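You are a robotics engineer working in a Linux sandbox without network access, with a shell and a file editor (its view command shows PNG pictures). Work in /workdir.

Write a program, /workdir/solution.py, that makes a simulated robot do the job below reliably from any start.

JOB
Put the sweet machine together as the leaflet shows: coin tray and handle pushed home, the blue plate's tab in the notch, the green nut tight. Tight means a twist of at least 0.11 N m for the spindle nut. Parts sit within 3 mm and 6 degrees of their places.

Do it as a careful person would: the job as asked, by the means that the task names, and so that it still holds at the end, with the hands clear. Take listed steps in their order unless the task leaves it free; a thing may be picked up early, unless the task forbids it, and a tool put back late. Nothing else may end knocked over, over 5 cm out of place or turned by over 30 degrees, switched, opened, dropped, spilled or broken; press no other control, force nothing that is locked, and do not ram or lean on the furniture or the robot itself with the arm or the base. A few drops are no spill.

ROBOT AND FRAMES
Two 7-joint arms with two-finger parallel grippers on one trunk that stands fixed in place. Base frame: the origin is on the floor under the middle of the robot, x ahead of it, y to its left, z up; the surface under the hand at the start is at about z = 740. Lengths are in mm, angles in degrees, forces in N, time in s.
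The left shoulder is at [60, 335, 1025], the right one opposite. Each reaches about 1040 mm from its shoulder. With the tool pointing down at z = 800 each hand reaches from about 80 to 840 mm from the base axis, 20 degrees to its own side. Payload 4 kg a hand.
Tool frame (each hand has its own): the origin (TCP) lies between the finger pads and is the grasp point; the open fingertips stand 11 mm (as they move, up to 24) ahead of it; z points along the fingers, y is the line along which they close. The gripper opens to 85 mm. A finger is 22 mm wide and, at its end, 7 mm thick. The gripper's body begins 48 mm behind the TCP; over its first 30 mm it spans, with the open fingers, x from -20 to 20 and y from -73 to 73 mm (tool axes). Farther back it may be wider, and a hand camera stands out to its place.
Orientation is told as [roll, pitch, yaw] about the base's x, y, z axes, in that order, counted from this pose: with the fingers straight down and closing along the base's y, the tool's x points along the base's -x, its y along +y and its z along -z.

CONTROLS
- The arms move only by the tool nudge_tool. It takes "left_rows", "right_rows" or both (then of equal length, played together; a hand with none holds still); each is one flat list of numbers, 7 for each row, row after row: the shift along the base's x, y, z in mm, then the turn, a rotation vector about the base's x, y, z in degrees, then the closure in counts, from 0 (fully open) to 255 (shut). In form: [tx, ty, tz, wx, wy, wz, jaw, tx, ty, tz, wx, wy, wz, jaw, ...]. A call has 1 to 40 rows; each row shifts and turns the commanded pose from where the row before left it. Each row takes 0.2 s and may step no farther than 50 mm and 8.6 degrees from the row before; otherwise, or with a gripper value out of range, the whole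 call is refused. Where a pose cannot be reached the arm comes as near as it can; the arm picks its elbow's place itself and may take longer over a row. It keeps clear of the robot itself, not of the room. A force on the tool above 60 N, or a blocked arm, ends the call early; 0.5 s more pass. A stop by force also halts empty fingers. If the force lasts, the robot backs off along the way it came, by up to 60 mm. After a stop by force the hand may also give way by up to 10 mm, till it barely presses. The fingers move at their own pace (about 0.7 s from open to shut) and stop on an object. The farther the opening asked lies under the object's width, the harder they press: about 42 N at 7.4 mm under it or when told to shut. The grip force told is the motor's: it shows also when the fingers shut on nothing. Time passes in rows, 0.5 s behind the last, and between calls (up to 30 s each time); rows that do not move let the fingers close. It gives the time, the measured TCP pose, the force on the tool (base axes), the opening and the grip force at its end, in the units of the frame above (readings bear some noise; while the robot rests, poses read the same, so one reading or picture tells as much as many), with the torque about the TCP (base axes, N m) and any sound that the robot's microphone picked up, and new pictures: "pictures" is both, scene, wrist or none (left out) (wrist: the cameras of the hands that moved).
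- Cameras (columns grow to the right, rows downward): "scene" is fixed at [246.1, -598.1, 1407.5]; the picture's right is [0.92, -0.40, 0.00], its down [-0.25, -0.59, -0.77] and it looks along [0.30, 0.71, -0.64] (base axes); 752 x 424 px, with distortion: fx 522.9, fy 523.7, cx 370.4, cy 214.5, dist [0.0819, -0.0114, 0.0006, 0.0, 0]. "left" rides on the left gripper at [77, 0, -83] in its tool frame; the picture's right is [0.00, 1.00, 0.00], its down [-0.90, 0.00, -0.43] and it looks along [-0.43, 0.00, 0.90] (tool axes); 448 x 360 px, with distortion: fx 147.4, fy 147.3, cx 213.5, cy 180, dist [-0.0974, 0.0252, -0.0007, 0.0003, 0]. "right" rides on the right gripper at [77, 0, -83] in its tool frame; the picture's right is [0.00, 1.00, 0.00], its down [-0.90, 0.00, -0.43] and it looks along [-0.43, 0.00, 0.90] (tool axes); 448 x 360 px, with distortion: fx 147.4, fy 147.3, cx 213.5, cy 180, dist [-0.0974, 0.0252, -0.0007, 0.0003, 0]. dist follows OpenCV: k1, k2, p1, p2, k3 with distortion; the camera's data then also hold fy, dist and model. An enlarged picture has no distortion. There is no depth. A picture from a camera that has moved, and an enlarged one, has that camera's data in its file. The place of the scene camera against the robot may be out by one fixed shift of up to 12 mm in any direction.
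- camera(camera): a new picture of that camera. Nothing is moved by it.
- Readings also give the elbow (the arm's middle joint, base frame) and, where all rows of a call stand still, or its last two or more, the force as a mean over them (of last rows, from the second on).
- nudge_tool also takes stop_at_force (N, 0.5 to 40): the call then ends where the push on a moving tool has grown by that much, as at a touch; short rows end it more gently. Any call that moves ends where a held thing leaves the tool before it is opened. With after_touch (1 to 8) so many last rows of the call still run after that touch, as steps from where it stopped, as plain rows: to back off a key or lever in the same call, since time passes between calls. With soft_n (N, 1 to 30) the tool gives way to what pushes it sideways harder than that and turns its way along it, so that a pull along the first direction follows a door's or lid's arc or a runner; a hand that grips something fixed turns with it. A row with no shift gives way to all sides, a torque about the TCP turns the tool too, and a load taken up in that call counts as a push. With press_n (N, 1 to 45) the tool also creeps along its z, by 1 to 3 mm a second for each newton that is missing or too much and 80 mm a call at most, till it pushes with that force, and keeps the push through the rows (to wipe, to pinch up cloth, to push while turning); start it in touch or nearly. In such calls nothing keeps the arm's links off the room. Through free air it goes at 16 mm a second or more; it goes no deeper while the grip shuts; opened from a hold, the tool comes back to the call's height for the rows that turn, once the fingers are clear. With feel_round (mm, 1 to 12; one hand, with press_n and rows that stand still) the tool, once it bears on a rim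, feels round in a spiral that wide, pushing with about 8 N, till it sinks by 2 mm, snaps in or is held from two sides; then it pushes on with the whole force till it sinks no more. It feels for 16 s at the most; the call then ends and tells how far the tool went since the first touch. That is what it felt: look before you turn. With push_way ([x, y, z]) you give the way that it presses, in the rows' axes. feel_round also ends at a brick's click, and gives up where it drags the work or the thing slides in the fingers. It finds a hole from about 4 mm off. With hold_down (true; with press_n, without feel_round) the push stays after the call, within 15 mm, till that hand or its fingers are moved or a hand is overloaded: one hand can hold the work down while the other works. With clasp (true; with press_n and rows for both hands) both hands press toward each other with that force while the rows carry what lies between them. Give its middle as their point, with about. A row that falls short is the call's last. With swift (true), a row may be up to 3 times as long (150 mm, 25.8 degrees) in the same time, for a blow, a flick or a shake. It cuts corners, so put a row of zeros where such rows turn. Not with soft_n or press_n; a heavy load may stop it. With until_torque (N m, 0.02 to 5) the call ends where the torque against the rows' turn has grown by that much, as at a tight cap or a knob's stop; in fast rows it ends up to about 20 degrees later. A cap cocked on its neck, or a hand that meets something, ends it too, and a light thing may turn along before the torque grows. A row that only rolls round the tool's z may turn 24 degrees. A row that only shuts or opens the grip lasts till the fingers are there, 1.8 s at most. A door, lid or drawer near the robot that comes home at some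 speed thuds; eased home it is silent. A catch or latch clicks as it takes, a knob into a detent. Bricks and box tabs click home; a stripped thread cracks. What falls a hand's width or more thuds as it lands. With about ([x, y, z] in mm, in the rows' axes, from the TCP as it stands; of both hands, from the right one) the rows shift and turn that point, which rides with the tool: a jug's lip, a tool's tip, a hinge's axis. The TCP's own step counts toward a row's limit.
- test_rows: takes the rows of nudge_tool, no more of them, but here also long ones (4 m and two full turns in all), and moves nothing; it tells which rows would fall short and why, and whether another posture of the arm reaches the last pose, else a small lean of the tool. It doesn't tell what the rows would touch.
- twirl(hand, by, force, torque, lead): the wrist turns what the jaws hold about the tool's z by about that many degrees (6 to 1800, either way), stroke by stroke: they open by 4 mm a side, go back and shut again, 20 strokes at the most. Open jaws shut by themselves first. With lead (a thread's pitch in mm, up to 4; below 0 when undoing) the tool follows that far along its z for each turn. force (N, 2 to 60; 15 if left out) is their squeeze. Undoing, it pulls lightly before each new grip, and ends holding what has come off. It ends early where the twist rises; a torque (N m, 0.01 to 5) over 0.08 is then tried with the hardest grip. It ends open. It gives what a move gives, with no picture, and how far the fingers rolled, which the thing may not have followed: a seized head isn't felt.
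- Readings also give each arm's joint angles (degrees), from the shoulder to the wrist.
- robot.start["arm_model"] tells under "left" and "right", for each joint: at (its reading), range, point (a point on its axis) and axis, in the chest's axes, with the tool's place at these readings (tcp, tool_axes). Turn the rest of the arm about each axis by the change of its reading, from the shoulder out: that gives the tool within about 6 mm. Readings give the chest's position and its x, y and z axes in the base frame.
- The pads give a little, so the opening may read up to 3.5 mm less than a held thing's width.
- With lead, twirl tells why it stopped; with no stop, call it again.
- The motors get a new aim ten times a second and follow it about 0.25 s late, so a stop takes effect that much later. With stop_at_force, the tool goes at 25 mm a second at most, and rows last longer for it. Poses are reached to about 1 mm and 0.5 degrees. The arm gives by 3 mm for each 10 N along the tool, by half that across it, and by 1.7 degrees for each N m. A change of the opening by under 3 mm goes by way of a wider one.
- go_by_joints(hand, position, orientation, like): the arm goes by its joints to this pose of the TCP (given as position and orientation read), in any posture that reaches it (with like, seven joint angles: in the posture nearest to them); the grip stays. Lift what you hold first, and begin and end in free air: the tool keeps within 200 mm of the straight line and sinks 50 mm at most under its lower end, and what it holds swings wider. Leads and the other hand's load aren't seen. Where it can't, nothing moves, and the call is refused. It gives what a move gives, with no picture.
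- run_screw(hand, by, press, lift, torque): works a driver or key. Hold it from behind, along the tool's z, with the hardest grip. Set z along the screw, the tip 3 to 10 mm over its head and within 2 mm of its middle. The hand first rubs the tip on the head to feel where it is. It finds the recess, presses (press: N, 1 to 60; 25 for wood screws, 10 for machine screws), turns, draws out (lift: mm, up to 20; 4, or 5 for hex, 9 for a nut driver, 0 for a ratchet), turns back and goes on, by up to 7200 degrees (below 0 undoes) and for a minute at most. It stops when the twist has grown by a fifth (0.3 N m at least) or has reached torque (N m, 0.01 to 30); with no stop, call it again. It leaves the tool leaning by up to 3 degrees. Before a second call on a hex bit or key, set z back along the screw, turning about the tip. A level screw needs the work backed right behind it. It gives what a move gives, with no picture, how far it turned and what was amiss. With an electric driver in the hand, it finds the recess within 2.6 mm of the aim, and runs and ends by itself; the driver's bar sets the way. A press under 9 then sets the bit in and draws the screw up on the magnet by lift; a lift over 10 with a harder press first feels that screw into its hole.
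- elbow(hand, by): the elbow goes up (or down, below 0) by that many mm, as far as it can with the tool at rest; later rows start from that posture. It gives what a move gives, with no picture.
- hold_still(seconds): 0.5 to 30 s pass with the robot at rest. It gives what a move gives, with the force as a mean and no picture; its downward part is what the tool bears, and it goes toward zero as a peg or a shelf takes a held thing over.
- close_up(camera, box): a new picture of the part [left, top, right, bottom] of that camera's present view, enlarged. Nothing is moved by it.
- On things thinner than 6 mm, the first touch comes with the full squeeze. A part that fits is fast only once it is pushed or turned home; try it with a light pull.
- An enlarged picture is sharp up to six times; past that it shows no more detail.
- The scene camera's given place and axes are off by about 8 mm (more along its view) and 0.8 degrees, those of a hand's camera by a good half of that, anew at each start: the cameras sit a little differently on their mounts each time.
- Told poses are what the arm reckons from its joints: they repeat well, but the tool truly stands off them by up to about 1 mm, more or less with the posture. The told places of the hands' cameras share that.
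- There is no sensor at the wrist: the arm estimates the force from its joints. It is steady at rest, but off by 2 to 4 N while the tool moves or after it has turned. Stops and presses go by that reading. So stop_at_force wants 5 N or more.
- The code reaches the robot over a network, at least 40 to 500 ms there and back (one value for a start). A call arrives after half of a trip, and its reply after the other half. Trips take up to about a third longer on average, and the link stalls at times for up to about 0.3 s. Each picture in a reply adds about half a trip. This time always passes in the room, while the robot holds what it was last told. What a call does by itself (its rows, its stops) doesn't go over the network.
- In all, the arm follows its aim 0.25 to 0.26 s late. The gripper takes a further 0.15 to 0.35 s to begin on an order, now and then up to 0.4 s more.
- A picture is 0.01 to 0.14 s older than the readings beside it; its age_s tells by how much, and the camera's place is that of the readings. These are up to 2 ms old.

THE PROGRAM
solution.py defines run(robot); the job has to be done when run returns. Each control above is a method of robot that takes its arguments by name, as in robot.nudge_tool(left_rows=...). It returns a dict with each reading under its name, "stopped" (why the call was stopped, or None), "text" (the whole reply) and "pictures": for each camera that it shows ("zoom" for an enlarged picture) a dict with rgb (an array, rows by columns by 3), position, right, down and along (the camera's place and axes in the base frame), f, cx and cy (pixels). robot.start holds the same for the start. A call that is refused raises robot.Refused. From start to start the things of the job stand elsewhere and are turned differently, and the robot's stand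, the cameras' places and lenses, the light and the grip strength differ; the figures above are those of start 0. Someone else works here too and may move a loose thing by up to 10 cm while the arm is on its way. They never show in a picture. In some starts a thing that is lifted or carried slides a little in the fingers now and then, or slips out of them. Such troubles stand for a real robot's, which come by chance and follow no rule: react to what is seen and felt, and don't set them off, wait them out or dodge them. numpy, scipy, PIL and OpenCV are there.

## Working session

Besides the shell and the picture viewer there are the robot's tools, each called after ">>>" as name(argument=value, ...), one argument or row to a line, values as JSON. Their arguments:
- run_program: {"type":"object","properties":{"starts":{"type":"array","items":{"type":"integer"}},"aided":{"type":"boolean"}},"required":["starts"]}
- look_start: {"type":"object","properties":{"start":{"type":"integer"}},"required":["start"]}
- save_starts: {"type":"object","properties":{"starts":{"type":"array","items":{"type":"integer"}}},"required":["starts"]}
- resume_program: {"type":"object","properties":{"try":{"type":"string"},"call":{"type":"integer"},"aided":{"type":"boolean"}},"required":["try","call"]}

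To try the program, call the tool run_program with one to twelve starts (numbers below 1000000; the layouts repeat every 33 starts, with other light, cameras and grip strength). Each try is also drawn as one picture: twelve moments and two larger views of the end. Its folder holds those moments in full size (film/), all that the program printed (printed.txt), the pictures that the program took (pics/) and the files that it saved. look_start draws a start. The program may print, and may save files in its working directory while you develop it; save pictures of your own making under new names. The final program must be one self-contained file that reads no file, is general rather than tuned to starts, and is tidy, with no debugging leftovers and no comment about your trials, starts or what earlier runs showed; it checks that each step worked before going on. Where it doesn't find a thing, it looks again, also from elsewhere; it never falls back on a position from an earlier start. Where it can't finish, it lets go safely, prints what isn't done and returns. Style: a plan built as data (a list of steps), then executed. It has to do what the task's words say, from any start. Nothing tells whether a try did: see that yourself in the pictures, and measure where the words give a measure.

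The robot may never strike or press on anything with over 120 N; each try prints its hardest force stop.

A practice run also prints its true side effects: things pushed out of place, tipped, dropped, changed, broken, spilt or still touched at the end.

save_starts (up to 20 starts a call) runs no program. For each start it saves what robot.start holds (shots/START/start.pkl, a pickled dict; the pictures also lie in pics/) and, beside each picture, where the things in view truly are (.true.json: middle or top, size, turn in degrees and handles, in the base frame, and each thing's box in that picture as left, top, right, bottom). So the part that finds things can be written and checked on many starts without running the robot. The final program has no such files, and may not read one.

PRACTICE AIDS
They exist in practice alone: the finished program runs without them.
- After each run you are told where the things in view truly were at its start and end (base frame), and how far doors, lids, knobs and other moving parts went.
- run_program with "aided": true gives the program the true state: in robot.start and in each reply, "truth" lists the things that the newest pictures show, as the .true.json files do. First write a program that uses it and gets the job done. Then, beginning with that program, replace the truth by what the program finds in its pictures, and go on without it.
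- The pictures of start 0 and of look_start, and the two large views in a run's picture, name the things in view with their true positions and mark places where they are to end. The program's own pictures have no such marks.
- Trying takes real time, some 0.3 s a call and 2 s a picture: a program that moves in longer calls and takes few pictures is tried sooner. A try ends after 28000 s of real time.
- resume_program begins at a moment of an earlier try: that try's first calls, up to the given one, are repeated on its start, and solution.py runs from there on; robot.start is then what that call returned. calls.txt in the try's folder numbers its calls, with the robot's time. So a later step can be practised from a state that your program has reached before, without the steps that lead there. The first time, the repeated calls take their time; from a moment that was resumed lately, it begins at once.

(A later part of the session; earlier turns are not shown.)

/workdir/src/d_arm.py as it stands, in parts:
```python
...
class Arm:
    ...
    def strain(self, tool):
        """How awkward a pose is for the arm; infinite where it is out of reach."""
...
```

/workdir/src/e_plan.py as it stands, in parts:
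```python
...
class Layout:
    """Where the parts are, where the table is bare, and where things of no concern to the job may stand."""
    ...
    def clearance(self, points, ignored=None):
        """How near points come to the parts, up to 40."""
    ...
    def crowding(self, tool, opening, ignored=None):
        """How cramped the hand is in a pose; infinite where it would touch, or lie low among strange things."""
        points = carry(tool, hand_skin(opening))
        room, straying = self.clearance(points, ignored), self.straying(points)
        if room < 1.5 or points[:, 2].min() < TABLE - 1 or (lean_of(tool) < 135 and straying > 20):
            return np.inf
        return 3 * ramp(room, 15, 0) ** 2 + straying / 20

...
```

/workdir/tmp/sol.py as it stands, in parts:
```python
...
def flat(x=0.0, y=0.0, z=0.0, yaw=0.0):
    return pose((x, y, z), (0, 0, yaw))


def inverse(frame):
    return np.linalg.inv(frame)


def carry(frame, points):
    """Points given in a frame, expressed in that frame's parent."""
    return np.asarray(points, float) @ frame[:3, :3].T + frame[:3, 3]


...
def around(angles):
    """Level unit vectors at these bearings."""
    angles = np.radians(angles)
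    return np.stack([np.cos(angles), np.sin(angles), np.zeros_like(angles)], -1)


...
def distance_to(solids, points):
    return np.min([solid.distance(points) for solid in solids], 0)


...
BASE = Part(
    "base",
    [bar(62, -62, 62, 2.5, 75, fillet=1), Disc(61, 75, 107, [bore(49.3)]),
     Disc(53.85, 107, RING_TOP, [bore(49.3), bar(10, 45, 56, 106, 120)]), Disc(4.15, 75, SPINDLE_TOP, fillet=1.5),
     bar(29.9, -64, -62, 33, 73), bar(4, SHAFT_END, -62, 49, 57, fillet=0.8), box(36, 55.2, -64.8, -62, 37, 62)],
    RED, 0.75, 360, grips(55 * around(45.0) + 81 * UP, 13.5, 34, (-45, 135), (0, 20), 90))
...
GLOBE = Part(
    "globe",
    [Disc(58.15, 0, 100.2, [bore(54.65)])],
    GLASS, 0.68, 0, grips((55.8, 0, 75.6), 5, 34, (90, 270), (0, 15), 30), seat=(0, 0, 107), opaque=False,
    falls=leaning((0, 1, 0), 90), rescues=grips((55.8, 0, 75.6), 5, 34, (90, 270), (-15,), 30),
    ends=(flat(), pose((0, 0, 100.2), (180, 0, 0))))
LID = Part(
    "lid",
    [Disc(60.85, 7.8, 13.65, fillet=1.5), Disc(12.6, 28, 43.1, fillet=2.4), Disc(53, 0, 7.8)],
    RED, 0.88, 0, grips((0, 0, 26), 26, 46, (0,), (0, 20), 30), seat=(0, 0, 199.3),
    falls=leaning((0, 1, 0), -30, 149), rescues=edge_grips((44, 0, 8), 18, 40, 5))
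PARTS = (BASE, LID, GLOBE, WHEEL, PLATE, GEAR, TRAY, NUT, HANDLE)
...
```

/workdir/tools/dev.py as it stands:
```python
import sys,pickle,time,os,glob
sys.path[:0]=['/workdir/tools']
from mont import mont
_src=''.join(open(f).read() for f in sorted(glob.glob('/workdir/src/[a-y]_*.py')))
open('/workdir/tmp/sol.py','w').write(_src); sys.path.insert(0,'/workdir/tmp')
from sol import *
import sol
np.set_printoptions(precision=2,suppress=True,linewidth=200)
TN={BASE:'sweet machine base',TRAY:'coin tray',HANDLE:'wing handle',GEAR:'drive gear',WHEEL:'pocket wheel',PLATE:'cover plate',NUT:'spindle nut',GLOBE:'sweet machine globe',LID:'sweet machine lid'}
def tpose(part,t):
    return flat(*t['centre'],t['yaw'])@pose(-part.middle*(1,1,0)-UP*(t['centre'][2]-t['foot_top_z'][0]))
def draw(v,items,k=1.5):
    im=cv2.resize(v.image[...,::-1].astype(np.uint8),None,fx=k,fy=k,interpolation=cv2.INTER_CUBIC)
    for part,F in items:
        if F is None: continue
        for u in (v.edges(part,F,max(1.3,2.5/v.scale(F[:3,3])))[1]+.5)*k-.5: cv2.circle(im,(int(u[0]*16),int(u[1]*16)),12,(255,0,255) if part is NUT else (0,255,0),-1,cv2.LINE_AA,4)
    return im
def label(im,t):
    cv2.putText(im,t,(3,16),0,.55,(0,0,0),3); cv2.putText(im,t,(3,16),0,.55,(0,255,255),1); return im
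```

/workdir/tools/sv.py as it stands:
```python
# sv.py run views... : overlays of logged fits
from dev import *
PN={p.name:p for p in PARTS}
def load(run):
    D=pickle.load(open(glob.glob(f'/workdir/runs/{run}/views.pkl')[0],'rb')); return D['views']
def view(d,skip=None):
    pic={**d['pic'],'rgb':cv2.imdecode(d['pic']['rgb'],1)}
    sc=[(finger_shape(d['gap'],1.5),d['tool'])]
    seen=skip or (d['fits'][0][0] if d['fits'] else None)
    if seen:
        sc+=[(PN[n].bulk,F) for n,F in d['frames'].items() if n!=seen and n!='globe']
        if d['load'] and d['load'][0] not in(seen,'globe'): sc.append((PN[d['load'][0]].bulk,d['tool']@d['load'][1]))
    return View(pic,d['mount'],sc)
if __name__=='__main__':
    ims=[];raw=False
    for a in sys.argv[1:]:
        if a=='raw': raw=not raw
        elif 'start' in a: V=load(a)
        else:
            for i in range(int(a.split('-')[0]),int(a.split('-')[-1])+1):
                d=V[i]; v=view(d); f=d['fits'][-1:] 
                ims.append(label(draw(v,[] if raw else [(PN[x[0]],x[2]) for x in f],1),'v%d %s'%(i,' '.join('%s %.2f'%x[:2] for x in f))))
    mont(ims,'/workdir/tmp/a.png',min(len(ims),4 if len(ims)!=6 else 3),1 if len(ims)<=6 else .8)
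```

>>> run_program(
  starts=[110,111,112,113,114,115,116,117,118,132],
  aided=true,
)

```text
start 110: the program ran to its end; ended at 796 s after 410 calls; force stops 0; side effects: none; picture: runs/068_start110/film.png
truly, at the start (base frame, mm): sweet machine base middle [655.0, -2.0, 813.0], turned -87.0 degrees; coin tray middle [486.0, -69.0, 753.0], turned 155.0 degrees; wing handle middle [359.0, -66.0, 748.0], turned -71.0 degrees; drive gear middle [376.0, 98.0, 749.0], turned -114.0 degrees; pocket wheel middle [491.0, 69.0, 751.0], turned -80.0 degrees; cover plate middle [497.0, -228.0, 747.0], turned -104.0 degrees; sweet machine globe middle [670.0, 151.0, 790.0], turned 4.0 degrees; sweet machine lid middle [637.0, -159.0, 761.0], turned 74.0 degrees; spindle nut middle [355.0, -137.0, 748.0], turned -42.0 degrees; square post middle [540.0, 280.0, 841.0], turned -90.0 degrees; square post middle [620.0, 280.0, 841.0], turned -90.0 degrees; small soy sauce bottle middle [585.0, -360.0, 801.0], turned 3.0 degrees; brass thumb nut middle [435.0, 250.0, 748.0], turned 90.0 degrees; post block middle [580.0, 280.0, 754.0], turned -90.0 degrees; bottle cap middle [482.0, -380.0, 749.0], turned 90.0 degrees; small fish sauce bottle middle [660.0, -360.0, 801.0], turned 10.0 degrees
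truly, at the end (base frame, mm): sweet machine base middle [656.0, -2.0, 813.0], turned -87.0 degrees; coin tray middle [633.0, -4.0, 758.0], turned -87.0 degrees; wing handle middle [585.0, -6.0, 792.0], turned -87.0 degrees; drive gear middle [665.0, -1.0, 824.0], turned -107.0 degrees; pocket wheel middle [665.0, -1.0, 844.0], turned -87.0 degrees; cover plate middle [683.0, 0.0, 862.0], turned -89.0 degrees; sweet machine globe middle [665.0, -2.0, 897.0], turned 12.0 degrees; sweet machine lid middle [665.0, -2.0, 960.0], turned 77.0 degrees; spindle nut middle [664.0, -1.0, 878.0], turned -41.0 degrees; peg hook middle [467.0, 517.0, 769.0], turned -90.0 degrees; peg hook middle [467.0, 451.0, 769.0], turned -90.0 degrees; small cooking oil bottle middle [585.0, -435.0, 801.0], turned -16.0 degrees; bottle cap middle [482.0, -500.0, 749.0], turned 90.0 degrees; peg hook middle [467.0, 583.0, 769.0], turned -90.0 degrees; bottle cap middle [494.0, -440.0, 749.0], turned 90.0 degrees; bottle cap middle [494.0, -560.0, 749.0], turned 90.0 degrees
push the coin tray home: the coin tray is not firm in the fingers
The sweet machine is put together.
t 795.5 real 841 views 109

start 111: the program ran to its end; ended at 770 s after 397 calls; force stops 0; side effects: none; picture: runs/068_start111/film.png
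truly, at the start (base frame, mm): sweet machine base middle [691.0, -126.0, 813.0], turned -118.0 degrees; coin tray middle [503.0, -63.0, 753.0], turned 78.0 degrees; wing handle middle [429.0, 25.0, 748.0], turned -103.0 degrees; drive gear middle [417.0, 133.0, 749.0], turned -75.0 degrees; pocket wheel middle [533.0, 72.0, 751.0], turned 40.0 degrees; cover plate middle [467.0, -199.0, 747.0], turned -92.0 degrees; sweet machine globe middle [689.0, 80.0, 790.0], turned -89.0 degrees; sweet machine lid middle [694.0, -303.0, 762.0], turned 85.0 degrees; spindle nut middle [541.0, -160.0, 748.0], turned -41.0 degrees; square post middle [590.0, 230.0, 841.0], turned -90.0 degrees; brass thumb nut middle [485.0, 200.0, 748.0], turned 90.0 degrees; brass thumb nut middle [450.0, 260.0, 748.0], turned 90.0 degrees; square post middle [670.0, 230.0, 841.0], turned -90.0 degrees; small soy sauce bottle middle [635.0, -410.0, 801.0], turned 3.0 degrees; bottle cap middle [532.0, -430.0, 749.0], turned 90.0 degrees; post block middle [630.0, 230.0, 754.0], turned -90.0 degrees
truly, at the end (base frame, mm): sweet machine base middle [691.0, -126.0, 813.0], turned -119.0 degrees; coin tray middle [672.0, -113.0, 758.0], turned -119.0 degrees; wing handle middle [629.0, -91.0, 792.0], turned -119.0 degrees; drive gear middle [700.0, -130.0, 824.0], turned -79.0 degrees; pocket wheel middle [699.0, -130.0, 844.0], turned 61.0 degrees; cover plate middle [715.0, -139.0, 862.0], turned -122.0 degrees; sweet machine globe middle [699.0, -129.0, 897.0], turned -83.0 degrees; sweet machine lid middle [700.0, -128.0, 960.0], turned 87.0 degrees; spindle nut middle [699.0, -130.0, 878.0], turned -29.0 degrees; peg hook middle [517.0, 467.0, 769.0], turned -90.0 degrees; peg hook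 middle [517.0, 533.0, 769.0], turned -90.0 degrees; hook bar middle [422.0, 500.0, 753.0], turned -90.0 degrees; peg hook middle [517.0, 401.0, 769.0], turned -90.0 degrees; bottle cap middle [544.0, -490.0, 749.0], turned 90.0 degrees; hook rest middle [545.0, 500.0, 754.0], turned -90.0 degrees; bottle cap middle [532.0, -430.0, 749.0], turned 90.0 degrees
The sweet machine is put together.
t 769.9 real 778 views 99

start 112: the program ran to its end; ended at 737 s after 421 calls; force stops 0; side effects: none; picture: runs/068_start112/film.png
truly, at the start (base frame, mm): sweet machine base middle [750.0, 24.0, 813.0], turned -92.0 degrees; coin tray middle [482.0, 186.0, 753.0], turned 93.0 degrees; wing handle middle [509.0, 96.0, 748.0], turned 108.0 degrees; drive gear middle [462.0, 283.0, 749.0], turned 39.0 degrees; pocket wheel middle [610.0, 192.0, 751.0], turned -86.0 degrees; cover plate middle [526.0, -140.0, 747.0], turned 16.0 degrees; sweet machine globe middle [750.0, 192.0, 790.0], turned -103.0 degrees; sweet machine lid middle [753.0, -134.0, 761.0], turned -77.0 degrees; spindle nut middle [634.0, 63.0, 748.0], turned -52.0 degrees; square post middle [640.0, 330.0, 841.0], turned -90.0 degrees; brass thumb nut middle [500.0, 360.0, 748.0], turned 90.0 degrees; brass thumb nut middle [535.0, 300.0, 748.0], turned 90.0 degrees; square post middle [720.0, 330.0, 841.0], turned -90.0 degrees; peg hook middle [567.0, 501.0, 769.0], turned -90.0 degrees; post block middle [680.0, 330.0, 754.0], turned -90.0 degrees; bottle cap middle [582.0, -330.0, 749.0], turned 90.0 degrees
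truly, at the end (base frame, mm): sweet machine base middle [649.0, 27.0, 813.0], turned -87.0 degrees; coin tray middle [626.0, 25.0, 758.0], turned -87.0 degrees; wing handle middle [578.0, 23.0, 792.0], turned -87.0 degrees; drive gear middle [658.0, 27.0, 824.0], turned 40.0 degrees; pocket wheel middle [658.0, 27.0, 844.0], turned -87.0 degrees; cover plate middle [677.0, 28.0, 862.0], turned -87.0 degrees; sweet machine globe middle [750.0, 192.0, 790.0], turned -103.0 degrees; sweet machine lid middle [753.0, -134.0, 761.0], turned -77.0 degrees; spindle nut middle [665.0, 117.0, 748.0], turned -51.0 degrees; peg hook middle [567.0, 501.0, 769.0], turned -90.0 degrees; peg hook middle [567.0, 567.0, 769.0], turned -90.0 degrees; hook bar middle [472.0, 600.0, 753.0], turned -90.0 degrees; bottle cap middle [582.0, -450.0, 749.0], turned 90.0 degrees; bottle cap middle [594.0, -510.0, 749.0], turned 90.0 degrees; brass thumb nut middle [500.0, 360.0, 748.0], turned 90.0 degrees; square post middle [640.0, 330.0, 841.0], turned -90.0 degrees
push the wing handle home: the wing handle is not firm in the fingers
put the nut on the spindle: no room to move the spindle nut to
put the nut on the spindle: no room to move the spindle nut to
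put the nut on the spindle: no room to move the spindle nut to
put the nut on the spindle: no room to move the spindle nut to
put the nut on the spindle: no room to move the spindle nut to
put the nut on the spindle: no room to move the spindle nut to
put the nut on the spindle: no room to move the spindle nut to
put the nut on the spindle: no room to move the spindle nut to
Not done: put the nut on the spindle; tighten the nut; see that the wing handle is still home; put the globe on; put the lid on; take the hands away
t 736.7 real 778 views 139

start 113: the program ran to its end; ended at 610 s after 365 calls; force stops 0; side effects: none; picture: runs/068_start113/film.png
truly, at the start (base frame, mm): sweet machine base middle [691.0, 79.0, 813.0], turned -75.0 degrees; coin tray middle [438.0, 15.0, 753.0], turned -88.0 degrees; wing handle middle [553.0, 112.0, 748.0], turned -148.0 degrees; drive gear middle [375.0, 190.0, 749.0], turned 158.0 degrees; pocket wheel middle [503.0, 255.0, 751.0], turned 16.0 degrees; cover plate middle [533.0, -97.0, 747.0], turned -111.0 degrees; sweet machine globe middle [651.0, 245.0, 790.0], turned -104.0 degrees; sweet machine lid middle [695.0, -84.0, 761.0], turned -98.0 degrees; spindle nut middle [424.0, -70.0, 748.0], turned -173.0 degrees; square post middle [590.0, 380.0, 841.0], turned -90.0 degrees; small soy sauce bottle middle [635.0, -260.0, 801.0], turned 3.0 degrees; bottle cap middle [532.0, -280.0, 749.0], turned 90.0 degrees; brass thumb nut middle [485.0, 350.0, 748.0], turned 90.0 degrees; brass thumb nut middle [450.0, 410.0, 748.0], turned 90.0 degrees; small fish sauce bottle middle [710.0, -260.0, 801.0], turned 10.0 degrees; small cooking oil bottle middle [635.0, -335.0, 801.0], turned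 -16.0 degrees
truly, at the end (base frame, mm): sweet machine base middle [691.0, 79.0, 813.0], turned -75.0 degrees; coin tray middle [669.0, 71.0, 758.0], turned -75.0 degrees; wing handle middle [622.0, 60.0, 792.0], turned -75.0 degrees; drive gear middle [699.0, 82.0, 824.0], turned -155.0 degrees; pocket wheel middle [700.0, 81.0, 844.0], turned 15.0 degrees; cover plate middle [717.0, 86.0, 862.0], turned -76.0 degrees; sweet machine globe middle [699.0, 80.0, 897.0], turned -110.0 degrees; sweet machine lid middle [699.0, 80.0, 960.0], turned -111.0 degrees; spindle nut middle [699.0, 81.0, 878.0], turned -165.0 degrees; square post middle [590.0, 380.0, 841.0], turned -90.0 degrees; peg hook middle [517.0, 551.0, 769.0], turned -90.0 degrees; bottle cap middle [544.0, -460.0, 749.0], turned 90.0 degrees; brass thumb nut middle [450.0, 410.0, 748.0], turned 90.0 degrees; bottle cap middle [532.0, -400.0, 749.0], turned 90.0 degrees; peg hook middle [517.0, 617.0, 769.0], turned -90.0 degrees; square post middle [670.0, 380.0, 841.0], turned -90.0 degrees
The sweet machine is put together.
t 610.2 real 701 views 100

start 114: the program ran to its end; ended at 760 s after 419 calls; force stops 0; side effects: none; picture: runs/068_start114/film.png
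truly, at the start (base frame, mm): sweet machine base middle [773.0, -17.0, 813.0], turned 179.0 degrees; coin tray middle [599.0, -259.0, 753.0], turned 71.0 degrees; wing handle middle [557.0, 194.0, 748.0], turned -77.0 degrees; drive gear middle [498.0, 85.0, 749.0], turned -4.0 degrees; pocket wheel middle [547.0, -103.0, 751.0], turned -92.0 degrees; cover plate middle [652.0, -48.0, 747.0], turned -84.0 degrees; sweet machine globe middle [687.0, 156.0, 790.0], turned 103.0 degrees; sweet machine lid middle [767.0, -197.0, 761.0], turned -87.0 degrees; spindle nut middle [497.0, -208.0, 748.0], turned -19.0 degrees; square post middle [640.0, 280.0, 841.0], turned -90.0 degrees; brass thumb nut middle [535.0, 250.0, 748.0], turned 90.0 degrees; brass thumb nut middle [500.0, 310.0, 748.0], turned 90.0 degrees; square post middle [720.0, 280.0, 841.0], turned -90.0 degrees; bottle cap middle [582.0, -380.0, 749.0], turned 90.0 degrees; small soy sauce bottle middle [685.0, -360.0, 801.0], turned 3.0 degrees; peg hook middle [567.0, 451.0, 769.0], turned -90.0 degrees
truly, at the end (base frame, mm): sweet machine base middle [634.0, 2.0, 813.0], turned -88.0 degrees; coin tray middle [611.0, 2.0, 758.0], turned -87.0 degrees; wing handle middle [563.0, 0.0, 792.0], turned -88.0 degrees; drive gear middle [644.0, 2.0, 824.0], turned -2.0 degrees; pocket wheel middle [644.0, 3.0, 844.0], turned -88.0 degrees; cover plate middle [661.0, 4.0, 862.0], turned -88.0 degrees; sweet machine globe middle [643.0, 3.0, 897.0], turned 112.0 degrees; sweet machine lid middle [643.0, 3.0, 960.0], turned -82.0 degrees; spindle nut middle [643.0, 3.0, 878.0], turned 3.0 degrees; hook bar middle [472.0, 550.0, 753.0], turned -90.0 degrees; peg hook middle [567.0, 517.0, 769.0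], turned -90.0 degrees; peg hook middle [567.0, 451.0, 769.0], turned -90.0 degrees; bottle cap middle [582.0, -500.0, 749.0], turned 90.0 degrees; peg hook middle [567.0, 583.0, 769.0], turned -90.0 degrees; bottle cap middle [594.0, -440.0, 749.0], turned 90.0 degrees; hook rest middle [595.0, 550.0, 754.0], turned -90.0 degrees
The sweet machine is put together.
t 760.2 real 777 views 100

start 115: the program ran to its end; ended at 824 s after 456 calls; force stops 0; side effects: none; picture: runs/068_start115/film.png
truly, at the start (base frame, mm): sweet machine base middle [711.0, 26.0, 813.0], turned -102.0 degrees; coin tray middle [574.0, -10.0, 753.0], turned 5.0 degrees; wing handle middle [550.0, 79.0, 748.0], turned 180.0 degrees; drive gear middle [447.0, 67.0, 749.0], turned -35.0 degrees; pocket wheel middle [573.0, 210.0, 751.0], turned 105.0 degrees; cover plate middle [566.0, -161.0, 747.0], turned -11.0 degrees; sweet machine globe middle [743.0, 208.0, 790.0], turned -92.0 degrees; sweet machine lid middle [748.0, -137.0, 761.0], turned -89.0 degrees; spindle nut middle [449.0, -113.0, 748.0], turned -88.0 degrees; square post middle [640.0, 330.0, 841.0], turned -90.0 degrees; brass thumb nut middle [535.0, 300.0, 748.0], turned 90.0 degrees; brass thumb nut middle [500.0, 360.0, 748.0], turned 90.0 degrees; bottle cap middle [582.0, -330.0, 749.0], turned 90.0 degrees; small soy sauce bottle middle [685.0, -310.0, 801.0], turned 3.0 degrees; square post middle [720.0, 330.0, 841.0], turned -90.0 degrees
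truly, at the end (base frame, mm): sweet machine base middle [655.0, 44.0, 813.0], turned -102.0 degrees; coin tray middle [631.0, 48.0, 758.0], turned -102.0 degrees; wing handle middle [585.0, 58.0, 792.0], turned -101.0 degrees; drive gear middle [664.0, 42.0, 824.0], turned -46.0 degrees; pocket wheel middle [663.0, 42.0, 844.0], turned 78.0 degrees; cover plate middle [682.0, 39.0, 862.0], turned -103.0 degrees; sweet machine globe middle [664.0, 41.0, 897.0], turned -124.0 degrees; sweet machine lid middle [664.0, 41.0, 960.0], turned -73.0 degrees; spindle nut middle [664.0, 42.0, 878.0], turned -102.0 degrees; peg hook middle [567.0, 501.0, 769.0], turned -90.0 degrees; peg hook middle [567.0, 567.0, 769.0], turned -90.0 degrees; hook bar middle [472.0, 600.0, 753.0], turned -90.0 degrees; bottle cap middle [582.0, -450.0, 749.0], turned 90.0 degrees; bottle cap middle [594.0, -510.0, 749.0], turned 90.0 degrees; brass thumb nut middle [500.0, 360.0, 748.0], turned 90.0 degrees; square post middle [640.0, 330.0, 841.0], turned -90.0 degrees
put the cover plate on, its tab in the notch: the cover plate is not firm in the fingers
The sweet machine is put together.
t 823.9 real 848 views 106

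start 116: the program ran to its end; ended at 719 s after 391 calls; force stops 0; side effects: none; picture: runs/068_start116/film.png
truly, at the start (base frame, mm): sweet machine base middle [704.0, 117.0, 813.0], turned -86.0 degrees; coin tray middle [553.0, 65.0, 753.0], turned -85.0 degrees; wing handle middle [588.0, 167.0, 748.0], turned -103.0 degrees; drive gear middle [429.0, 282.0, 749.0], turned 33.0 degrees; pocket wheel middle [549.0, 294.0, 751.0], turned -39.0 degrees; cover plate middle [500.0, -45.0, 747.0], turned -167.0 degrees; sweet machine globe middle [706.0, 298.0, 790.0], turned -100.0 degrees; sweet machine lid middle [705.0, -43.0, 761.0], turned -86.0 degrees; spindle nut middle [494.0, 142.0, 748.0], turned -63.0 degrees; square post middle [590.0, 430.0, 841.0], turned -90.0 degrees; square post middle [670.0, 430.0, 841.0], turned -90.0 degrees; brass thumb nut middle [485.0, 400.0, 748.0], turned 90.0 degrees; brass thumb nut middle [450.0, 460.0, 748.0], turned 90.0 degrees; post block middle [630.0, 430.0, 754.0], turned -90.0 degrees; peg hook middle [517.0, 601.0, 769.0], turned -90.0 degrees; peg hook middle [517.0, 667.0, 769.0], turned -90.0 degrees
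truly, at the end (base frame, mm): sweet machine base middle [704.0, 117.0, 813.0], turned -86.0 degrees; coin tray middle [681.0, 116.0, 758.0], turned -86.0 degrees; wing handle middle [633.0, 112.0, 792.0], turned -86.0 degrees; drive gear middle [713.0, 117.0, 824.0], turned 14.0 degrees; pocket wheel middle [713.0, 118.0, 844.0], turned -86.0 degrees; cover plate middle [731.0, 118.0, 862.0], turned -89.0 degrees; sweet machine globe middle [713.0, 116.0, 897.0], turned -93.0 degrees; sweet machine lid middle [712.0, 116.0, 960.0], turned -80.0 degrees; spindle nut middle [713.0, 117.0, 878.0], turned -41.0 degrees; square post middle [590.0, 430.0, 841.0], turned -90.0 degrees; brass thumb nut middle [450.0, 460.0, 748.0], turned 90.0 degrees; brass thumb nut middle [485.0, 400.0, 748.0], turned 90.0 degrees; peg hook middle [517.0, 601.0, 769.0], turned -90.0 degrees; square post middle [670.0, 430.0, 841.0], turned -90.0 degrees; bottle cap middle [544.0, -410.0, 749.0], turned 90.0 degrees; bottle cap middle [532.0, -350.0, 749.0], turned 90.0 degrees
The sweet machine is put together.
t 719.3 real 753 views 102

start 117: the program ran to its end; ended at 740 s after 401 calls; force stops 0; side effects: none; picture: runs/068_start117/film.png
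truly, at the start (base frame, mm): sweet machine base middle [642.0, -36.0, 813.0], turned -116.0 degrees; coin tray middle [467.0, -62.0, 753.0], turned -176.0 degrees; wing handle middle [461.0, 46.0, 748.0], turned 51.0 degrees; drive gear middle [388.0, 49.0, 749.0], turned -9.0 degrees; pocket wheel middle [503.0, 144.0, 751.0], turned 173.0 degrees; cover plate middle [451.0, -231.0, 747.0], turned 63.0 degrees; sweet machine globe middle [631.0, 134.0, 790.0], turned -89.0 degrees; sweet machine lid middle [591.0, -229.0, 762.0], turned 87.0 degrees; spindle nut middle [379.0, -35.0, 748.0], turned -85.0 degrees; square post middle [540.0, 280.0, 841.0], turned -90.0 degrees; square post middle [620.0, 280.0, 841.0], turned -90.0 degrees; brass thumb nut middle [435.0, 250.0, 748.0], turned 90.0 degrees; post block middle [580.0, 280.0, 754.0], turned -90.0 degrees; brass thumb nut middle [400.0, 310.0, 748.0], turned 90.0 degrees; peg hook middle [467.0, 451.0, 769.0], turned -90.0 degrees; small soy sauce bottle middle [585.0, -360.0, 801.0], turned 3.0 degrees
truly, at the end (base frame, mm): sweet machine base middle [642.0, -35.0, 813.0], turned -117.0 degrees; coin tray middle [621.0, -25.0, 758.0], turned -117.0 degrees; wing handle middle [579.0, -2.0, 792.0], turned -117.0 degrees; drive gear middle [651.0, -40.0, 824.0], turned -2.0 degrees; pocket wheel middle [650.0, -39.0, 844.0], turned 153.0 degrees; cover plate middle [666.0, -48.0, 862.0], turned -119.0 degrees; sweet machine globe middle [650.0, -40.0, 897.0], turned -89.0 degrees; sweet machine lid middle [650.0, -40.0, 960.0], turned 89.0 degrees; spindle nut middle [650.0, -39.0, 878.0], turned -72.0 degrees; peg hook middle [467.0, 517.0, 769.0], turned -90.0 degrees; peg hook middle [467.0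, 451.0, 769.0], turned -90.0 degrees; small cooking oil bottle middle [585.0, -435.0, 801.0], turned -16.0 degrees; bottle cap middle [482.0, -500.0, 749.0], turned 90.0 degrees; peg hook middle [467.0, 583.0, 769.0], turned -90.0 degrees; bottle cap middle [494.0, -440.0, 749.0], turned 90.0 degrees; hook rest middle [495.0, 550.0, 754.0], turned -90.0 degrees
put the pocket wheel on the spindle: the pocket wheel is not firm in the fingers
The sweet machine is put together.
t 740.4 real 785 views 105

start 118: the program ran to its end; ended at 1037 s after 549 calls; force stops 0; side effects: none; picture: runs/068_start118/film.png
truly, at the start (base frame, mm): sweet machine base middle [659.0, 116.0, 813.0], turned 84.0 degrees; coin tray middle [499.0, 88.0, 753.0], turned -59.0 degrees; wing handle middle [529.0, 191.0, 748.0], turned 163.0 degrees; drive gear middle [408.0, 247.0, 749.0], turned -139.0 degrees; pocket wheel middle [554.0, 317.0, 751.0], turned -90.0 degrees; cover plate middle [530.0, -54.0, 747.0], turned 145.0 degrees; sweet machine globe middle [720.0, 311.0, 790.0], turned -5.0 degrees; sweet machine lid middle [674.0, -31.0, 761.0], turned -88.0 degrees; spindle nut middle [428.0, -54.0, 748.0], turned 66.0 degrees; square post middle [590.0, 430.0, 841.0], turned -90.0 degrees; brass thumb nut middle [450.0, 460.0, 748.0], turned 90.0 degrees; brass thumb nut middle [485.0, 400.0, 748.0], turned 90.0 degrees; square post middle [670.0, 430.0, 841.0], turned -90.0 degrees; peg hook middle [517.0, 601.0, 769.0], turned -90.0 degrees; post block middle [630.0, 430.0, 754.0], turned -90.0 degrees; small soy sauce bottle middle [635.0, -210.0, 801.0], turned 3.0 degrees
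truly, at the end (base frame, mm): sweet machine base middle [644.0, 133.0, 813.0], turned -47.0 degrees; coin tray middle [629.0, 116.0, 758.0], turned -47.0 degrees; wing handle middle [592.0, 85.0, 792.0], turned -48.0 degrees; drive gear middle [651.0, 139.0, 824.0], turned -127.0 degrees; pocket wheel middle [650.0, 139.0, 844.0], turned -47.0 degrees; cover plate middle [665.0, 151.0, 862.0], turned -50.0 degrees; sweet machine globe middle [651.0, 139.0, 897.0], turned -22.0 degrees; sweet machine lid middle [651.0, 139.0, 960.0], turned -75.0 degrees; spindle nut middle [651.0, 139.0, 878.0], turned 88.0 degrees; square post middle [590.0, 430.0, 841.0], turned -90.0 degrees; brass thumb nut middle [450.0, 460.0, 748.0], turned 90.0 degrees; peg hook middle [517.0, 601.0, 769.0], turned -90.0 degrees; brass thumb nut middle [485.0, 400.0, 748.0], turned 90.0 degrees; square post middle [670.0, 430.0, 841.0], turned -90.0 degrees; bottle cap middle [544.0, -410.0, 749.0], turned 90.0 degrees; bottle cap middle [532.0, -350.0, 749.0], turned 90.0 degrees
push the coin tray home: the coin tray does not lie in the fingers as it should
push the coin tray home: the coin tray does not lie in the fingers as it should
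push the coin tray home: the coin tray is not firm in the fingers
put the cover plate on, its tab in the notch: the cover plate does not sit right
The sweet machine is put together.
t 1036.5 real 1096 views 156

start 132: the program ran to its end; ended at 817 s after 457 calls; force stops 0; side effects: none; picture: runs/068_start132/film.png
truly, at the start (base frame, mm): sweet machine base middle [608.0, -18.0, 813.0], turned -98.0 degrees; coin tray middle [410.0, -74.0, 753.0], turned -112.0 degrees; wing handle middle [452.0, 34.0, 748.0], turned -26.0 degrees; drive gear middle [385.0, 124.0, 749.0], turned -126.0 degrees; pocket wheel middle [512.0, 133.0, 751.0], turned -75.0 degrees; cover plate middle [510.0, -204.0, 747.0], turned -109.0 degrees; sweet machine globe middle [656.0, 162.0, 790.0], turned -91.0 degrees; sweet machine lid middle [636.0, -172.0, 761.0], turned -178.0 degrees; spindle nut middle [427.0, -208.0, 748.0], turned -76.0 degrees; small soy sauce bottle middle [585.0, -360.0, 801.0], turned 3.0 degrees; small fish sauce bottle middle [660.0, -360.0, 801.0], turned 10.0 degrees; square post middle [540.0, 280.0, 841.0], turned -90.0 degrees; bottle cap middle [482.0, -380.0, 749.0], turned 90.0 degrees; small cooking oil bottle middle [585.0, -435.0, 801.0], turned -16.0 degrees; square post middle [620.0, 280.0, 841.0], turned -90.0 degrees; small vinegar bottle middle [660.0, -435.0, 801.0], turned -18.0 degrees
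truly, at the end (base frame, mm): sweet machine base middle [608.0, -18.0, 813.0], turned -98.0 degrees; coin tray middle [585.0, -15.0, 758.0], turned -98.0 degrees; wing handle middle [538.0, -8.0, 792.0], turned -98.0 degrees; drive gear middle [617.0, -19.0, 824.0], turned -132.0 degrees; pocket wheel middle [617.0, -18.0, 844.0], turned -98.0 degrees; cover plate middle [636.0, -21.0, 862.0], turned -98.0 degrees; sweet machine globe middle [616.0, -18.0, 897.0], turned -86.0 degrees; sweet machine lid middle [617.0, -17.0, 960.0], turned 173.0 degrees; spindle nut middle [617.0, -19.0, 878.0], turned -97.0 degrees; peg hook middle [467.0, 517.0, 769.0], turned -90.0 degrees; peg hook middle [467.0, 451.0, 769.0], turned -90.0 degrees; small cooking oil bottle middle [585.0, -435.0, 801.0], turned -16.0 degrees; bottle cap middle [482.0, -500.0, 749.0], turned 90.0 degrees; peg hook middle [467.0, 583.0, 769.0], turned -90.0 degrees; bottle cap middle [494.0, -440.0, 749.0], turned 90.0 degrees; hook rest middle [495.0, 550.0, 754.0], turned -90.0 degrees
make room in front of the base: the wing handle is not firm in the fingers
put the globe on: the globe is not firm in the fingers
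The sweet machine is put together.
t 816.5 real 842 views 117
```

```bash
cd /workdir && grep -E "TROUBLE|> (take|shift_aside|stand_up|fit_part|put_down|drag|make_room)|FIT.*(spindle nut|base)" runs/068_start112/trace.txt | cut -c1-140 | sed -n '3,40p'; grep -E "TROUBLE|> (take|shift_aside|stand_up|fit_part|put_down|drag|make_room)|FIT.*(coin tray)|VERIFY" runs/068_start118/trace.txt | cut -c1-150 | sed -n '/fit_part coin/,/fit_part wing/p' | head -40
```

```text
  12.9   23    6    FIT v1 base 0.97 [767.8 36.2 746.0] y176.7 l0.0 n3 TRUE d[18.3 21.2] y-92 l0 z740
  12.9   24    6    FIT v1 base 0.94 [766.6 35.4 748.2] y-92.8 l0.0 n1 TRUE d[7.6 11.9] y-92 l0 z740
  12.9   28    6    FIT v1 base 0.95 [765.9 34.7 749.5] y178.5 l0.0 n3 TRUE d[16.2 19.7] y-92 l0 z740
  12.9   28    6    FIT v1 base 0.94 [766.6 35.4 748.2] y-92.8 l0.0 n1 TRUE d[7.6 11.8] y-92 l0 z740
  12.9   48   10    FIT v5 spindle nut 1.14 [643.3 76.9 746.2] y-7.2 l0.0 n3 TRUE d[9.3 13.9] y-52 l0 z740
  12.9   48   10    FIT v5 spindle nut 1.14 [643.0 76.3 747.4] y-7.1 l0.0 n3 TRUE d[9.0 13.3] y-52 l0 z740
  12.9   49   10    FIT v5 spindle nut 1.14 [642.5 75.3 749.3] y-7.0 l0.0 n3 TRUE d[8.5 12.3] y-52 l0 z740
  31.9   63   16    FIT v7 base 1.11 [759.2 24.5 739.0] y-2.6 l0.0 n3 TRUE d[8.8 -8.5] y-92 l0 z740
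  31.9   65   16    FIT v7 base 1.08 [759.2 24.5 739.0] y-92.6 l0.0 n1 TRUE d[0.2 0.9] y-92 l0 z740
  31.9   69   16    FIT v7 base 1.11 [759.2 24.5 739.0] y-2.6 l0.0 n3 TRUE d[8.8 -8.5] y-92 l0 z740
  31.9   70   16    FIT v7 base 1.08 [759.2 24.5 739.0] y-92.6 l0.0 n1 TRUE d[0.2 0.9] y-92 l0 z740
  31.9   76   16    FIT v7 base 1.11 [759.2 24.5 739.0] y-2.6 l0.0 n3 TRUE d[8.8 -8.5] y-92 l0 z740
  31.9   77   16    FIT v7 base 1.08 [759.2 24.5 739.0] y-92.6 l0.0 n1 TRUE d[0.2 0.9] y-92 l0 z740
 102.6  163   63    FIT v26 base 1.13 [759.8 25.9 740.0] y177.8 l0.0 n3 TRUE d[10.1 10.9] y-92 l0 z740
 102.6  164   63    FIT v26 base 1.05 [759.8 25.9 740.0] y-92.2 l0.0 n1 TRUE d[0.8 2.2] y-92 l0 z740
 102.6  175   67    FIT v30 spindle nut 1.14 [634.3 64.6 740.0] y-6.4 l0.0 n3 TRUE d[0.3 1.6] y-52 l0 z740
 117.1  187   73    FIT v32 base 1.10 [758.9 23.2 740.2] y-2.4 l0.0 n3 TRUE d[8.5 -9.8] y-92 l0 z740
 117.1  188   73    FIT v32 base 1.06 [758.9 23.1 740.2] y-92.3 l0.0 n1 TRUE d[-0.1 -0.5] y-92 l0 z740
 117.1  202   78 > make_room
 117.1  203   78  > shift_aside spindle nut
 117.1  203   78   > take spindle nut .
 131.7  207   81       FIT v38 spindle nut 1.17 [633.5 62.6 740.1] y-6.8 l0.0 n3 TRUE d[-0.5 -0.4] y-52 l0 z740
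 144.5  213   87   > put_down [664.0 116.0 740.0] y-6.4 l0.0
 153.2  219   93       FIT v39 spindle nut 1.24 [663.8 116.0 740.1] y-5.8 l0.0 n3 TRUE d[-1.2 -1.0] y-51 l0 z740
 153.2  219   93 > fit_part coin tray
 153.2  219   93  > shift_aside coin tray .
 153.2  219   93   > take coin tray .
 166.4  230  100   > put_down [508.2 8.0 740.0] y-90.0 l0.0
 180.5  244  107  > take coin tray .
 204.9  268  118      FIT v43 base 1.08 [758.4 22.9 740.6] y-92.5 l0.0 n3 TRUE d[-0.6 -0.7] y-92 l0 z740
 235.2  301  134        FIT v46 base 1.13 [758.7 23.1 740.6] y-92.7 l0.0 n3 TRUE d[-0.3 -0.5] y-92 l0 z740
 235.2  303  135 > make_room
 235.2  304  135  > drag [658.7 23.1 740.6] y-92.7 l0.0
 235.2  304  135   > take base .
 240.9  309  138       FIT v48 base 1.16 [758.6 23.0 740.7] y-92.4 l0.0 n3 TRUE d[-0.4 -0.7] y-92 l0 z740
 262.6  328  148      FIT v49 base 1.13 [657.0 27.2 740.3] y-86.8 l0.0 n3 TRUE d[-1.0 -0.3] y-87 l0 z740
 267.1  332  151       FIT v50 base 1.09 [657.0 27.0 740.7] y-86.9 l0.0 n3 TRUE d[-1.0 -0.5] y-87 l0 z740
 267.1  333  152 > fit_part wing handle
 185.6  256  108 > fit_part coin tray
 185.6  256  108  > take coin tray .
 192.9  261  111      FIT v45 coin tray 1.12 [497.6 86.4 740.1] y-59.3 l0.0 n3 TRUE d[-1.5 -1.7] y-59 l0 z740
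 192.9  265  111      FIT v45 coin tray 1.25 [499.5 87.6 739.8] y-59.2 l0.0 n14 TRUE d[0.3 -0.5] y-59 l0 z740
 208.6  279  120      FIT v47 coin tray 0.85 [533.6 31.1 797.2] y-47.6 l0.1 n5 TRUE d[-3.6 -3.0] y-48 l4 z790
 208.6  284  120      FIT v47 coin tray 1.32 [536.5 32.6 793.4] y-47.9 l4.9 n5 TRUE d[-0.7 -1.5] y-48 l4 z790
 208.6  284  120    TROUBLE the coin tray does not lie in the fingers as it should
 208.6  285  120   > put_down [508.2 32.0 740.0] y-90.0 l0.0
 222.9  295  127       FIT v48 coin tray 1.19 [508.3 31.7 739.5] y-90.1 l0.0 n3 TRUE d[1.1 -0.3] y-90 l0 z740
 222.9  297  127       FIT v48 coin tray 1.28 [508.4 31.3 739.1] y-90.3 l0.0 n14 TRUE d[1.2 -0.7] y-90 l0 z740
 228.8  304  131     FIT v50 coin tray 0.44 [620.7 110.4 745.4] y-47.9 l0.2 n1 TRUE d[113.5 78.3] y-90 l0 z740
 228.8  304  131     FIT v50 coin tray 0.43 [620.6 110.4 745.5] y-47.9 l0.2 n1 TRUE d[113.5 78.3] y-90 l0 z740
 228.8  304  131     FIT v50 coin tray 0.47 [626.8 115.8 745.3] y-47.6 l0.3 n1 TRUE d[119.7 83.7] y-90 l0 z740
 228.8  305  131     FIT v50 coin tray 0.35 [617.1 107.1 745.5] y-47.7 l0.2 n1 TRUE d[110.0 75.0] y-90 l0 z740
 240.0  333  140     FIT v55 coin tray 0.91 [507.4 27.8 740.0] y-90.1 l0.0 n3 TRUE d[0.2 -4.2] y-90 l0 z740
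 240.0  336  140     FIT v55 coin tray 1.09 [507.0 29.3 739.8] y-89.9 l0.0 n14 TRUE d[-0.2 -2.7] y-90 l0 z740
 260.9  365  152  > make_room
 260.9  365  152 > fit_part coin tray
 260.9  365  152  > take coin tray .
 275.4  369  155      FIT v64 coin tray 1.15 [507.7 30.9 739.6] y-90.4 l0.0 n3 TRUE d[0.5 -1.1] y-90 l0 z740
 275.4  371  155      FIT v64 coin tray 1.19 [507.8 30.9 739.4] y-90.4 l0.0 n14 TRUE d[0.6 -1.1] y-90 l0 z740
 292.7  383  165      FIT v66 coin tray 0.40 [532.5 31.1 796.8] y-47.2 l0.2 n5 TRUE d[3.4 1.9] y-47 l25 z740
 292.7  385  165      FIT v66 coin tray 0.53 [531.3 29.7 792.9] y-47.3 l5.0 n5 TRUE d[2.2 0.5] y-47 l25 z740
 292.7  385  165    TROUBLE the coin tray does not lie in the fingers as it should
 292.7  385  165   > put_down [508.2 32.0 740.0] y-90.0 l0.0
 298.1  388  167     TROUBLE the coin tray is not firm in the fingers
 304.6  395  173     FIT v68 coin tray 0.47 [620.3 110.2 745.4] y-47.8 l0.0 n1 TRUE d[90.2 64.1] y-35 l0 z740
 304.6  395  173     FIT v68 coin tray 0.35 [617.0 107.3 745.5] y-47.8 l0.1 n1 TRUE d[86.8 61.2] y-35 l0 z740
 304.6  395  173     FIT v68 coin tray 0.48 [626.8 115.9 745.3] y-47.6 l0.5 n1 TRUE d[96.7 69.8] y-35 l0 z740
 304.6  396  173     FIT v68 coin tray 0.47 [620.3 110.2 745.5] y-47.8 l0.0 n1 TRUE d[90.1 64.1] y-35 l0 z740
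 315.5  421  182     FIT v73 coin tray 0.89 [529.7 42.4 740.0] y-32.5 l0.0 n3 TRUE d[-0.4 -3.8] y-35 l0 z740
 315.5  423  182     FIT v73 coin tray 1.05 [529.1 44.4 739.9] y-35.1 l0.0 n14 TRUE d[-1.1 -1.8] y-35 l0 z740
 336.0  453  194  > make_room
 336.0  453  194 > fit_part coin tray
 336.0  453  194  > take coin tray .
 351.9  456  197      FIT v82 coin tray 1.18 [529.0 43.7 739.9] y-35.4 l0.0 n3 TRUE d[-1.1 -2.4] y-35 l0 z740
 351.9  459  197      FIT v82 coin tray 1.26 [530.2 45.5 739.5] y-35.6 l0.0 n14 TRUE d[0.1 -0.7] y-35 l0 z740
 369.2  471  207      FIT v84 coin tray 1.31 [538.2 34.1 797.1] y-47.7 l0.2 n5 TRUE d[1.1 -0.1] y-48 l0 z797
 369.2  473  207      FIT v84 coin tray 1.35 [537.8 34.0 796.5] y-47.6 l0.8 n5 TRUE d[0.7 -0.1] y-48 l0 z797
 378.1  480  211      FIT v85 coin tray 1.24 [566.3 61.1 746.9] y-46.9 l0.3 n5 TRUE d[0.2 -0.1] y-47 l0 z747
```

View /workdir/runs/068_start112/film.png

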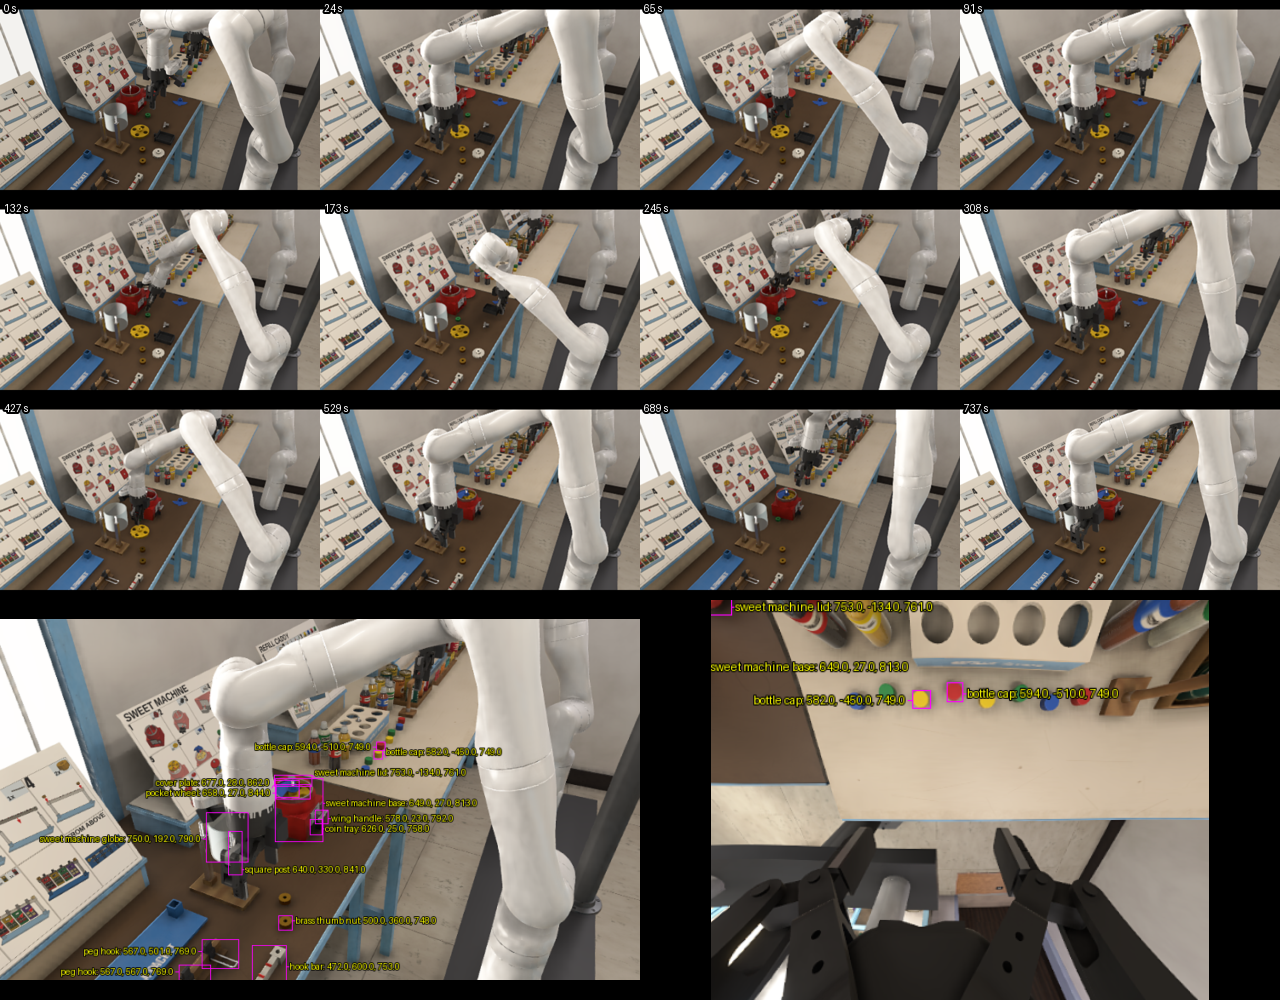

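```bash
cd /workdir && cat > tools/near.py <<'E'
# near.py: share of random places close to the base from which a part can be taken
import sys; sys.path.insert(0,'/workdir/tools')
from sv import *
from multiprocessing import Pool
class A(Arm):
    def __init__(s,side): s.side=side; s.outward=1 if side=='left' else -1; s.shoulder=np.array([60.,335*s.outward,1025])
arms=[A('right'),A('left')]
def go(name):
    part={p.name:p for p in PARTS}[name]; rng=np.random.default_rng(1); out=[]
    exec(sys.argv[1] if len(sys.argv)>1 else '')
    while len(out)<300:
        L=Layout(arms); L.strange_depth*=0
        x,y=rng.uniform(620,700),rng.uniform(-90,120)
        L.frames.update({BASE:flat(x,y,740,rng.uniform(-120,-60))})
        for q,s in ((GLOBE,1),(LID,-1)):
            if q is not part and part is not LID: L.frames[q]=flat(x+rng.uniform(-10,90),y+s*rng.uniform(150,190),740)
        a=rng.uniform(80,280); f=flat(*((x,y,740)+rng.uniform(65,125+part.radius)*around(a)),rng.uniform(0,360))
        pts=carry(f,part.skin); gap=distance_to(BASE.bulk,carry(inverse(L.frames[BASE]),pts)).min()
        if L.clearance(pts)<1 or gap>50: continue
        L.frames[part]=f
        out.append((gap,np.isfinite(min(a.strain(f@g.tool)+L.crowding(f@g.tool,g.opening,part) for a in arms for g in part.grips if np.isfinite(a.strain(f@g.tool))) if any(np.isfinite(a.strain(f@g.tool)) for a in arms for g in part.grips) else np.inf),
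          any(np.isfinite(a.strain(f@g.tool)) and np.isfinite(L.crowding(f@g.tool,g.opening,part)) for a in arms for g in part.grips+part.rescues)))
    o=np.array(out,float)
    return '%-13s'%name+' | '.join('%d-%d: %.2f %.2f'%(lo,lo+10,*o[(o[:,0]>=lo)&(o[:,0]<lo+10),1:].mean(0)) for lo in range(0,50,10))
with Pool(4) as p: print('\n'.join(p.map(go,[p.name for p in PARTS[1:]])))
E
nproc; time python3 tools/near.py 2>&1 | tail
```

```text
2
lid          0-10: 1.00 1.00 | 10-20: 1.00 1.00 | 20-30: 1.00 1.00 | 30-40: 1.00 1.00 | 40-50: 1.00 1.00
globe        0-10: 1.00 1.00 | 10-20: 1.00 1.00 | 20-30: 1.00 1.00 | 30-40: 1.00 1.00 | 40-50: 1.00 1.00
pocket wheel 0-10: 1.00 1.00 | 10-20: 1.00 1.00 | 20-30: 1.00 1.00 | 30-40: 1.00 1.00 | 40-50: 0.97 0.97
cover plate  0-10: 0.94 0.94 | 10-20: 1.00 1.00 | 20-30: 0.98 0.98 | 30-40: 0.98 0.98 | 40-50: 0.98 0.98
drive gear   0-10: 0.85 0.85 | 10-20: 0.97 0.97 | 20-30: 0.99 0.99 | 30-40: 1.00 1.00 | 40-50: 0.97 0.97
coin tray    0-10: 0.67 0.67 | 10-20: 0.79 0.79 | 20-30: 0.92 0.92 | 30-40: 1.00 1.00 | 40-50: 1.00 1.00
spindle nut  0-10: 0.64 0.87 | 10-20: 0.73 0.83 | 20-30: 0.87 0.92 | 30-40: 0.90 0.93 | 40-50: 0.92 0.94
wing handle  0-10: 0.56 0.56 | 10-20: 0.72 0.72 | 20-30: 0.84 0.84 | 30-40: 0.93 0.93 | 40-50: 0.91 0.91
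real	0m44.791s
user	1m25.979s
sys	0m0.418s
```

```bash
cd /workdir && python3 tools/near.py "
NUT.rescues+=grips((0,0,3.1),28,44,(22.5,),(40,),45)
HANDLE.rescues+=grips((0,-7,2.5),44,62,(90,270),(40,))+grips((0,0,2.5),28,44,(0,180),(40,))
TRAY.rescues+=grips((0,8,6),58,78,(90,270),(20,40))+grips((0,-48.5,3),10,32,(90,270),(20,))
GEAR.rescues+=grips((4,0,9.8),22,40,(0,),(35,),30)
PLATE.rescues+=grips((4,0,4.8),22,40,(0,),(35,),30)
" 2>&1 | tail -5; echo;  python3 tools/near.py "
def canted(gs): return [g._replace(tool=shifted(g.pivot,(0,0,0,c,0,0))@g.tool) for g in gs for c in (0,-15,15)]
NUT.rescues+=canted(grips((0,0,6),28,44,(22.5,),(0,20,40,),45))
HANDLE.rescues+=canted(grips((0,-7,7),44,56,(90,270),(0,20,40,))+grips((0,0,6),28,40,(0,180),(0,20,40,)))
TRAY.rescues+=grips((0,8,6),58,78,(90,270),(20,40))+canted(grips((0,-48.5,6),10,32,(90,270),(0,20,40)))
GEAR.rescues+=grips((4,0,9.8),22,40,(0,),(35,),30)
PLATE.rescues+=grips((4,0,4.8),22,40,(0,),(35,),30)
" 2>&1 | tail -3
```

```text
cover plate  0-10: 0.94 0.94 | 10-20: 1.00 1.00 | 20-30: 0.98 0.98 | 30-40: 0.98 0.98 | 40-50: 0.98 1.00
drive gear   0-10: 0.85 0.93 | 10-20: 0.97 0.98 | 20-30: 0.99 0.99 | 30-40: 1.00 1.00 | 40-50: 0.97 0.97
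coin tray    0-10: 0.67 0.83 | 10-20: 0.79 0.93 | 20-30: 0.92 0.98 | 30-40: 1.00 1.00 | 40-50: 1.00 1.00
spindle nut  0-10: 0.64 0.88 | 10-20: 0.73 0.83 | 20-30: 0.87 0.93 | 30-40: 0.90 0.93 | 40-50: 0.92 0.94
wing handle  0-10: 0.56 0.67 | 10-20: 0.72 0.81 | 20-30: 0.84 0.89 | 30-40: 0.93 0.96 | 40-50: 0.91 0.96

coin tray    0-10: 0.67 0.90 | 10-20: 0.79 0.97 | 20-30: 0.92 1.00 | 30-40: 1.00 1.00 | 40-50: 1.00 1.00
spindle nut  0-10: 0.64 0.90 | 10-20: 0.73 0.85 | 20-30: 0.87 0.95 | 30-40: 0.90 0.97 | 40-50: 0.92 0.94
wing handle  0-10: 0.56 0.68 | 10-20: 0.72 0.89 | 20-30: 0.84 0.96 | 30-40: 0.93 0.98 | 40-50: 0.91 0.98
```

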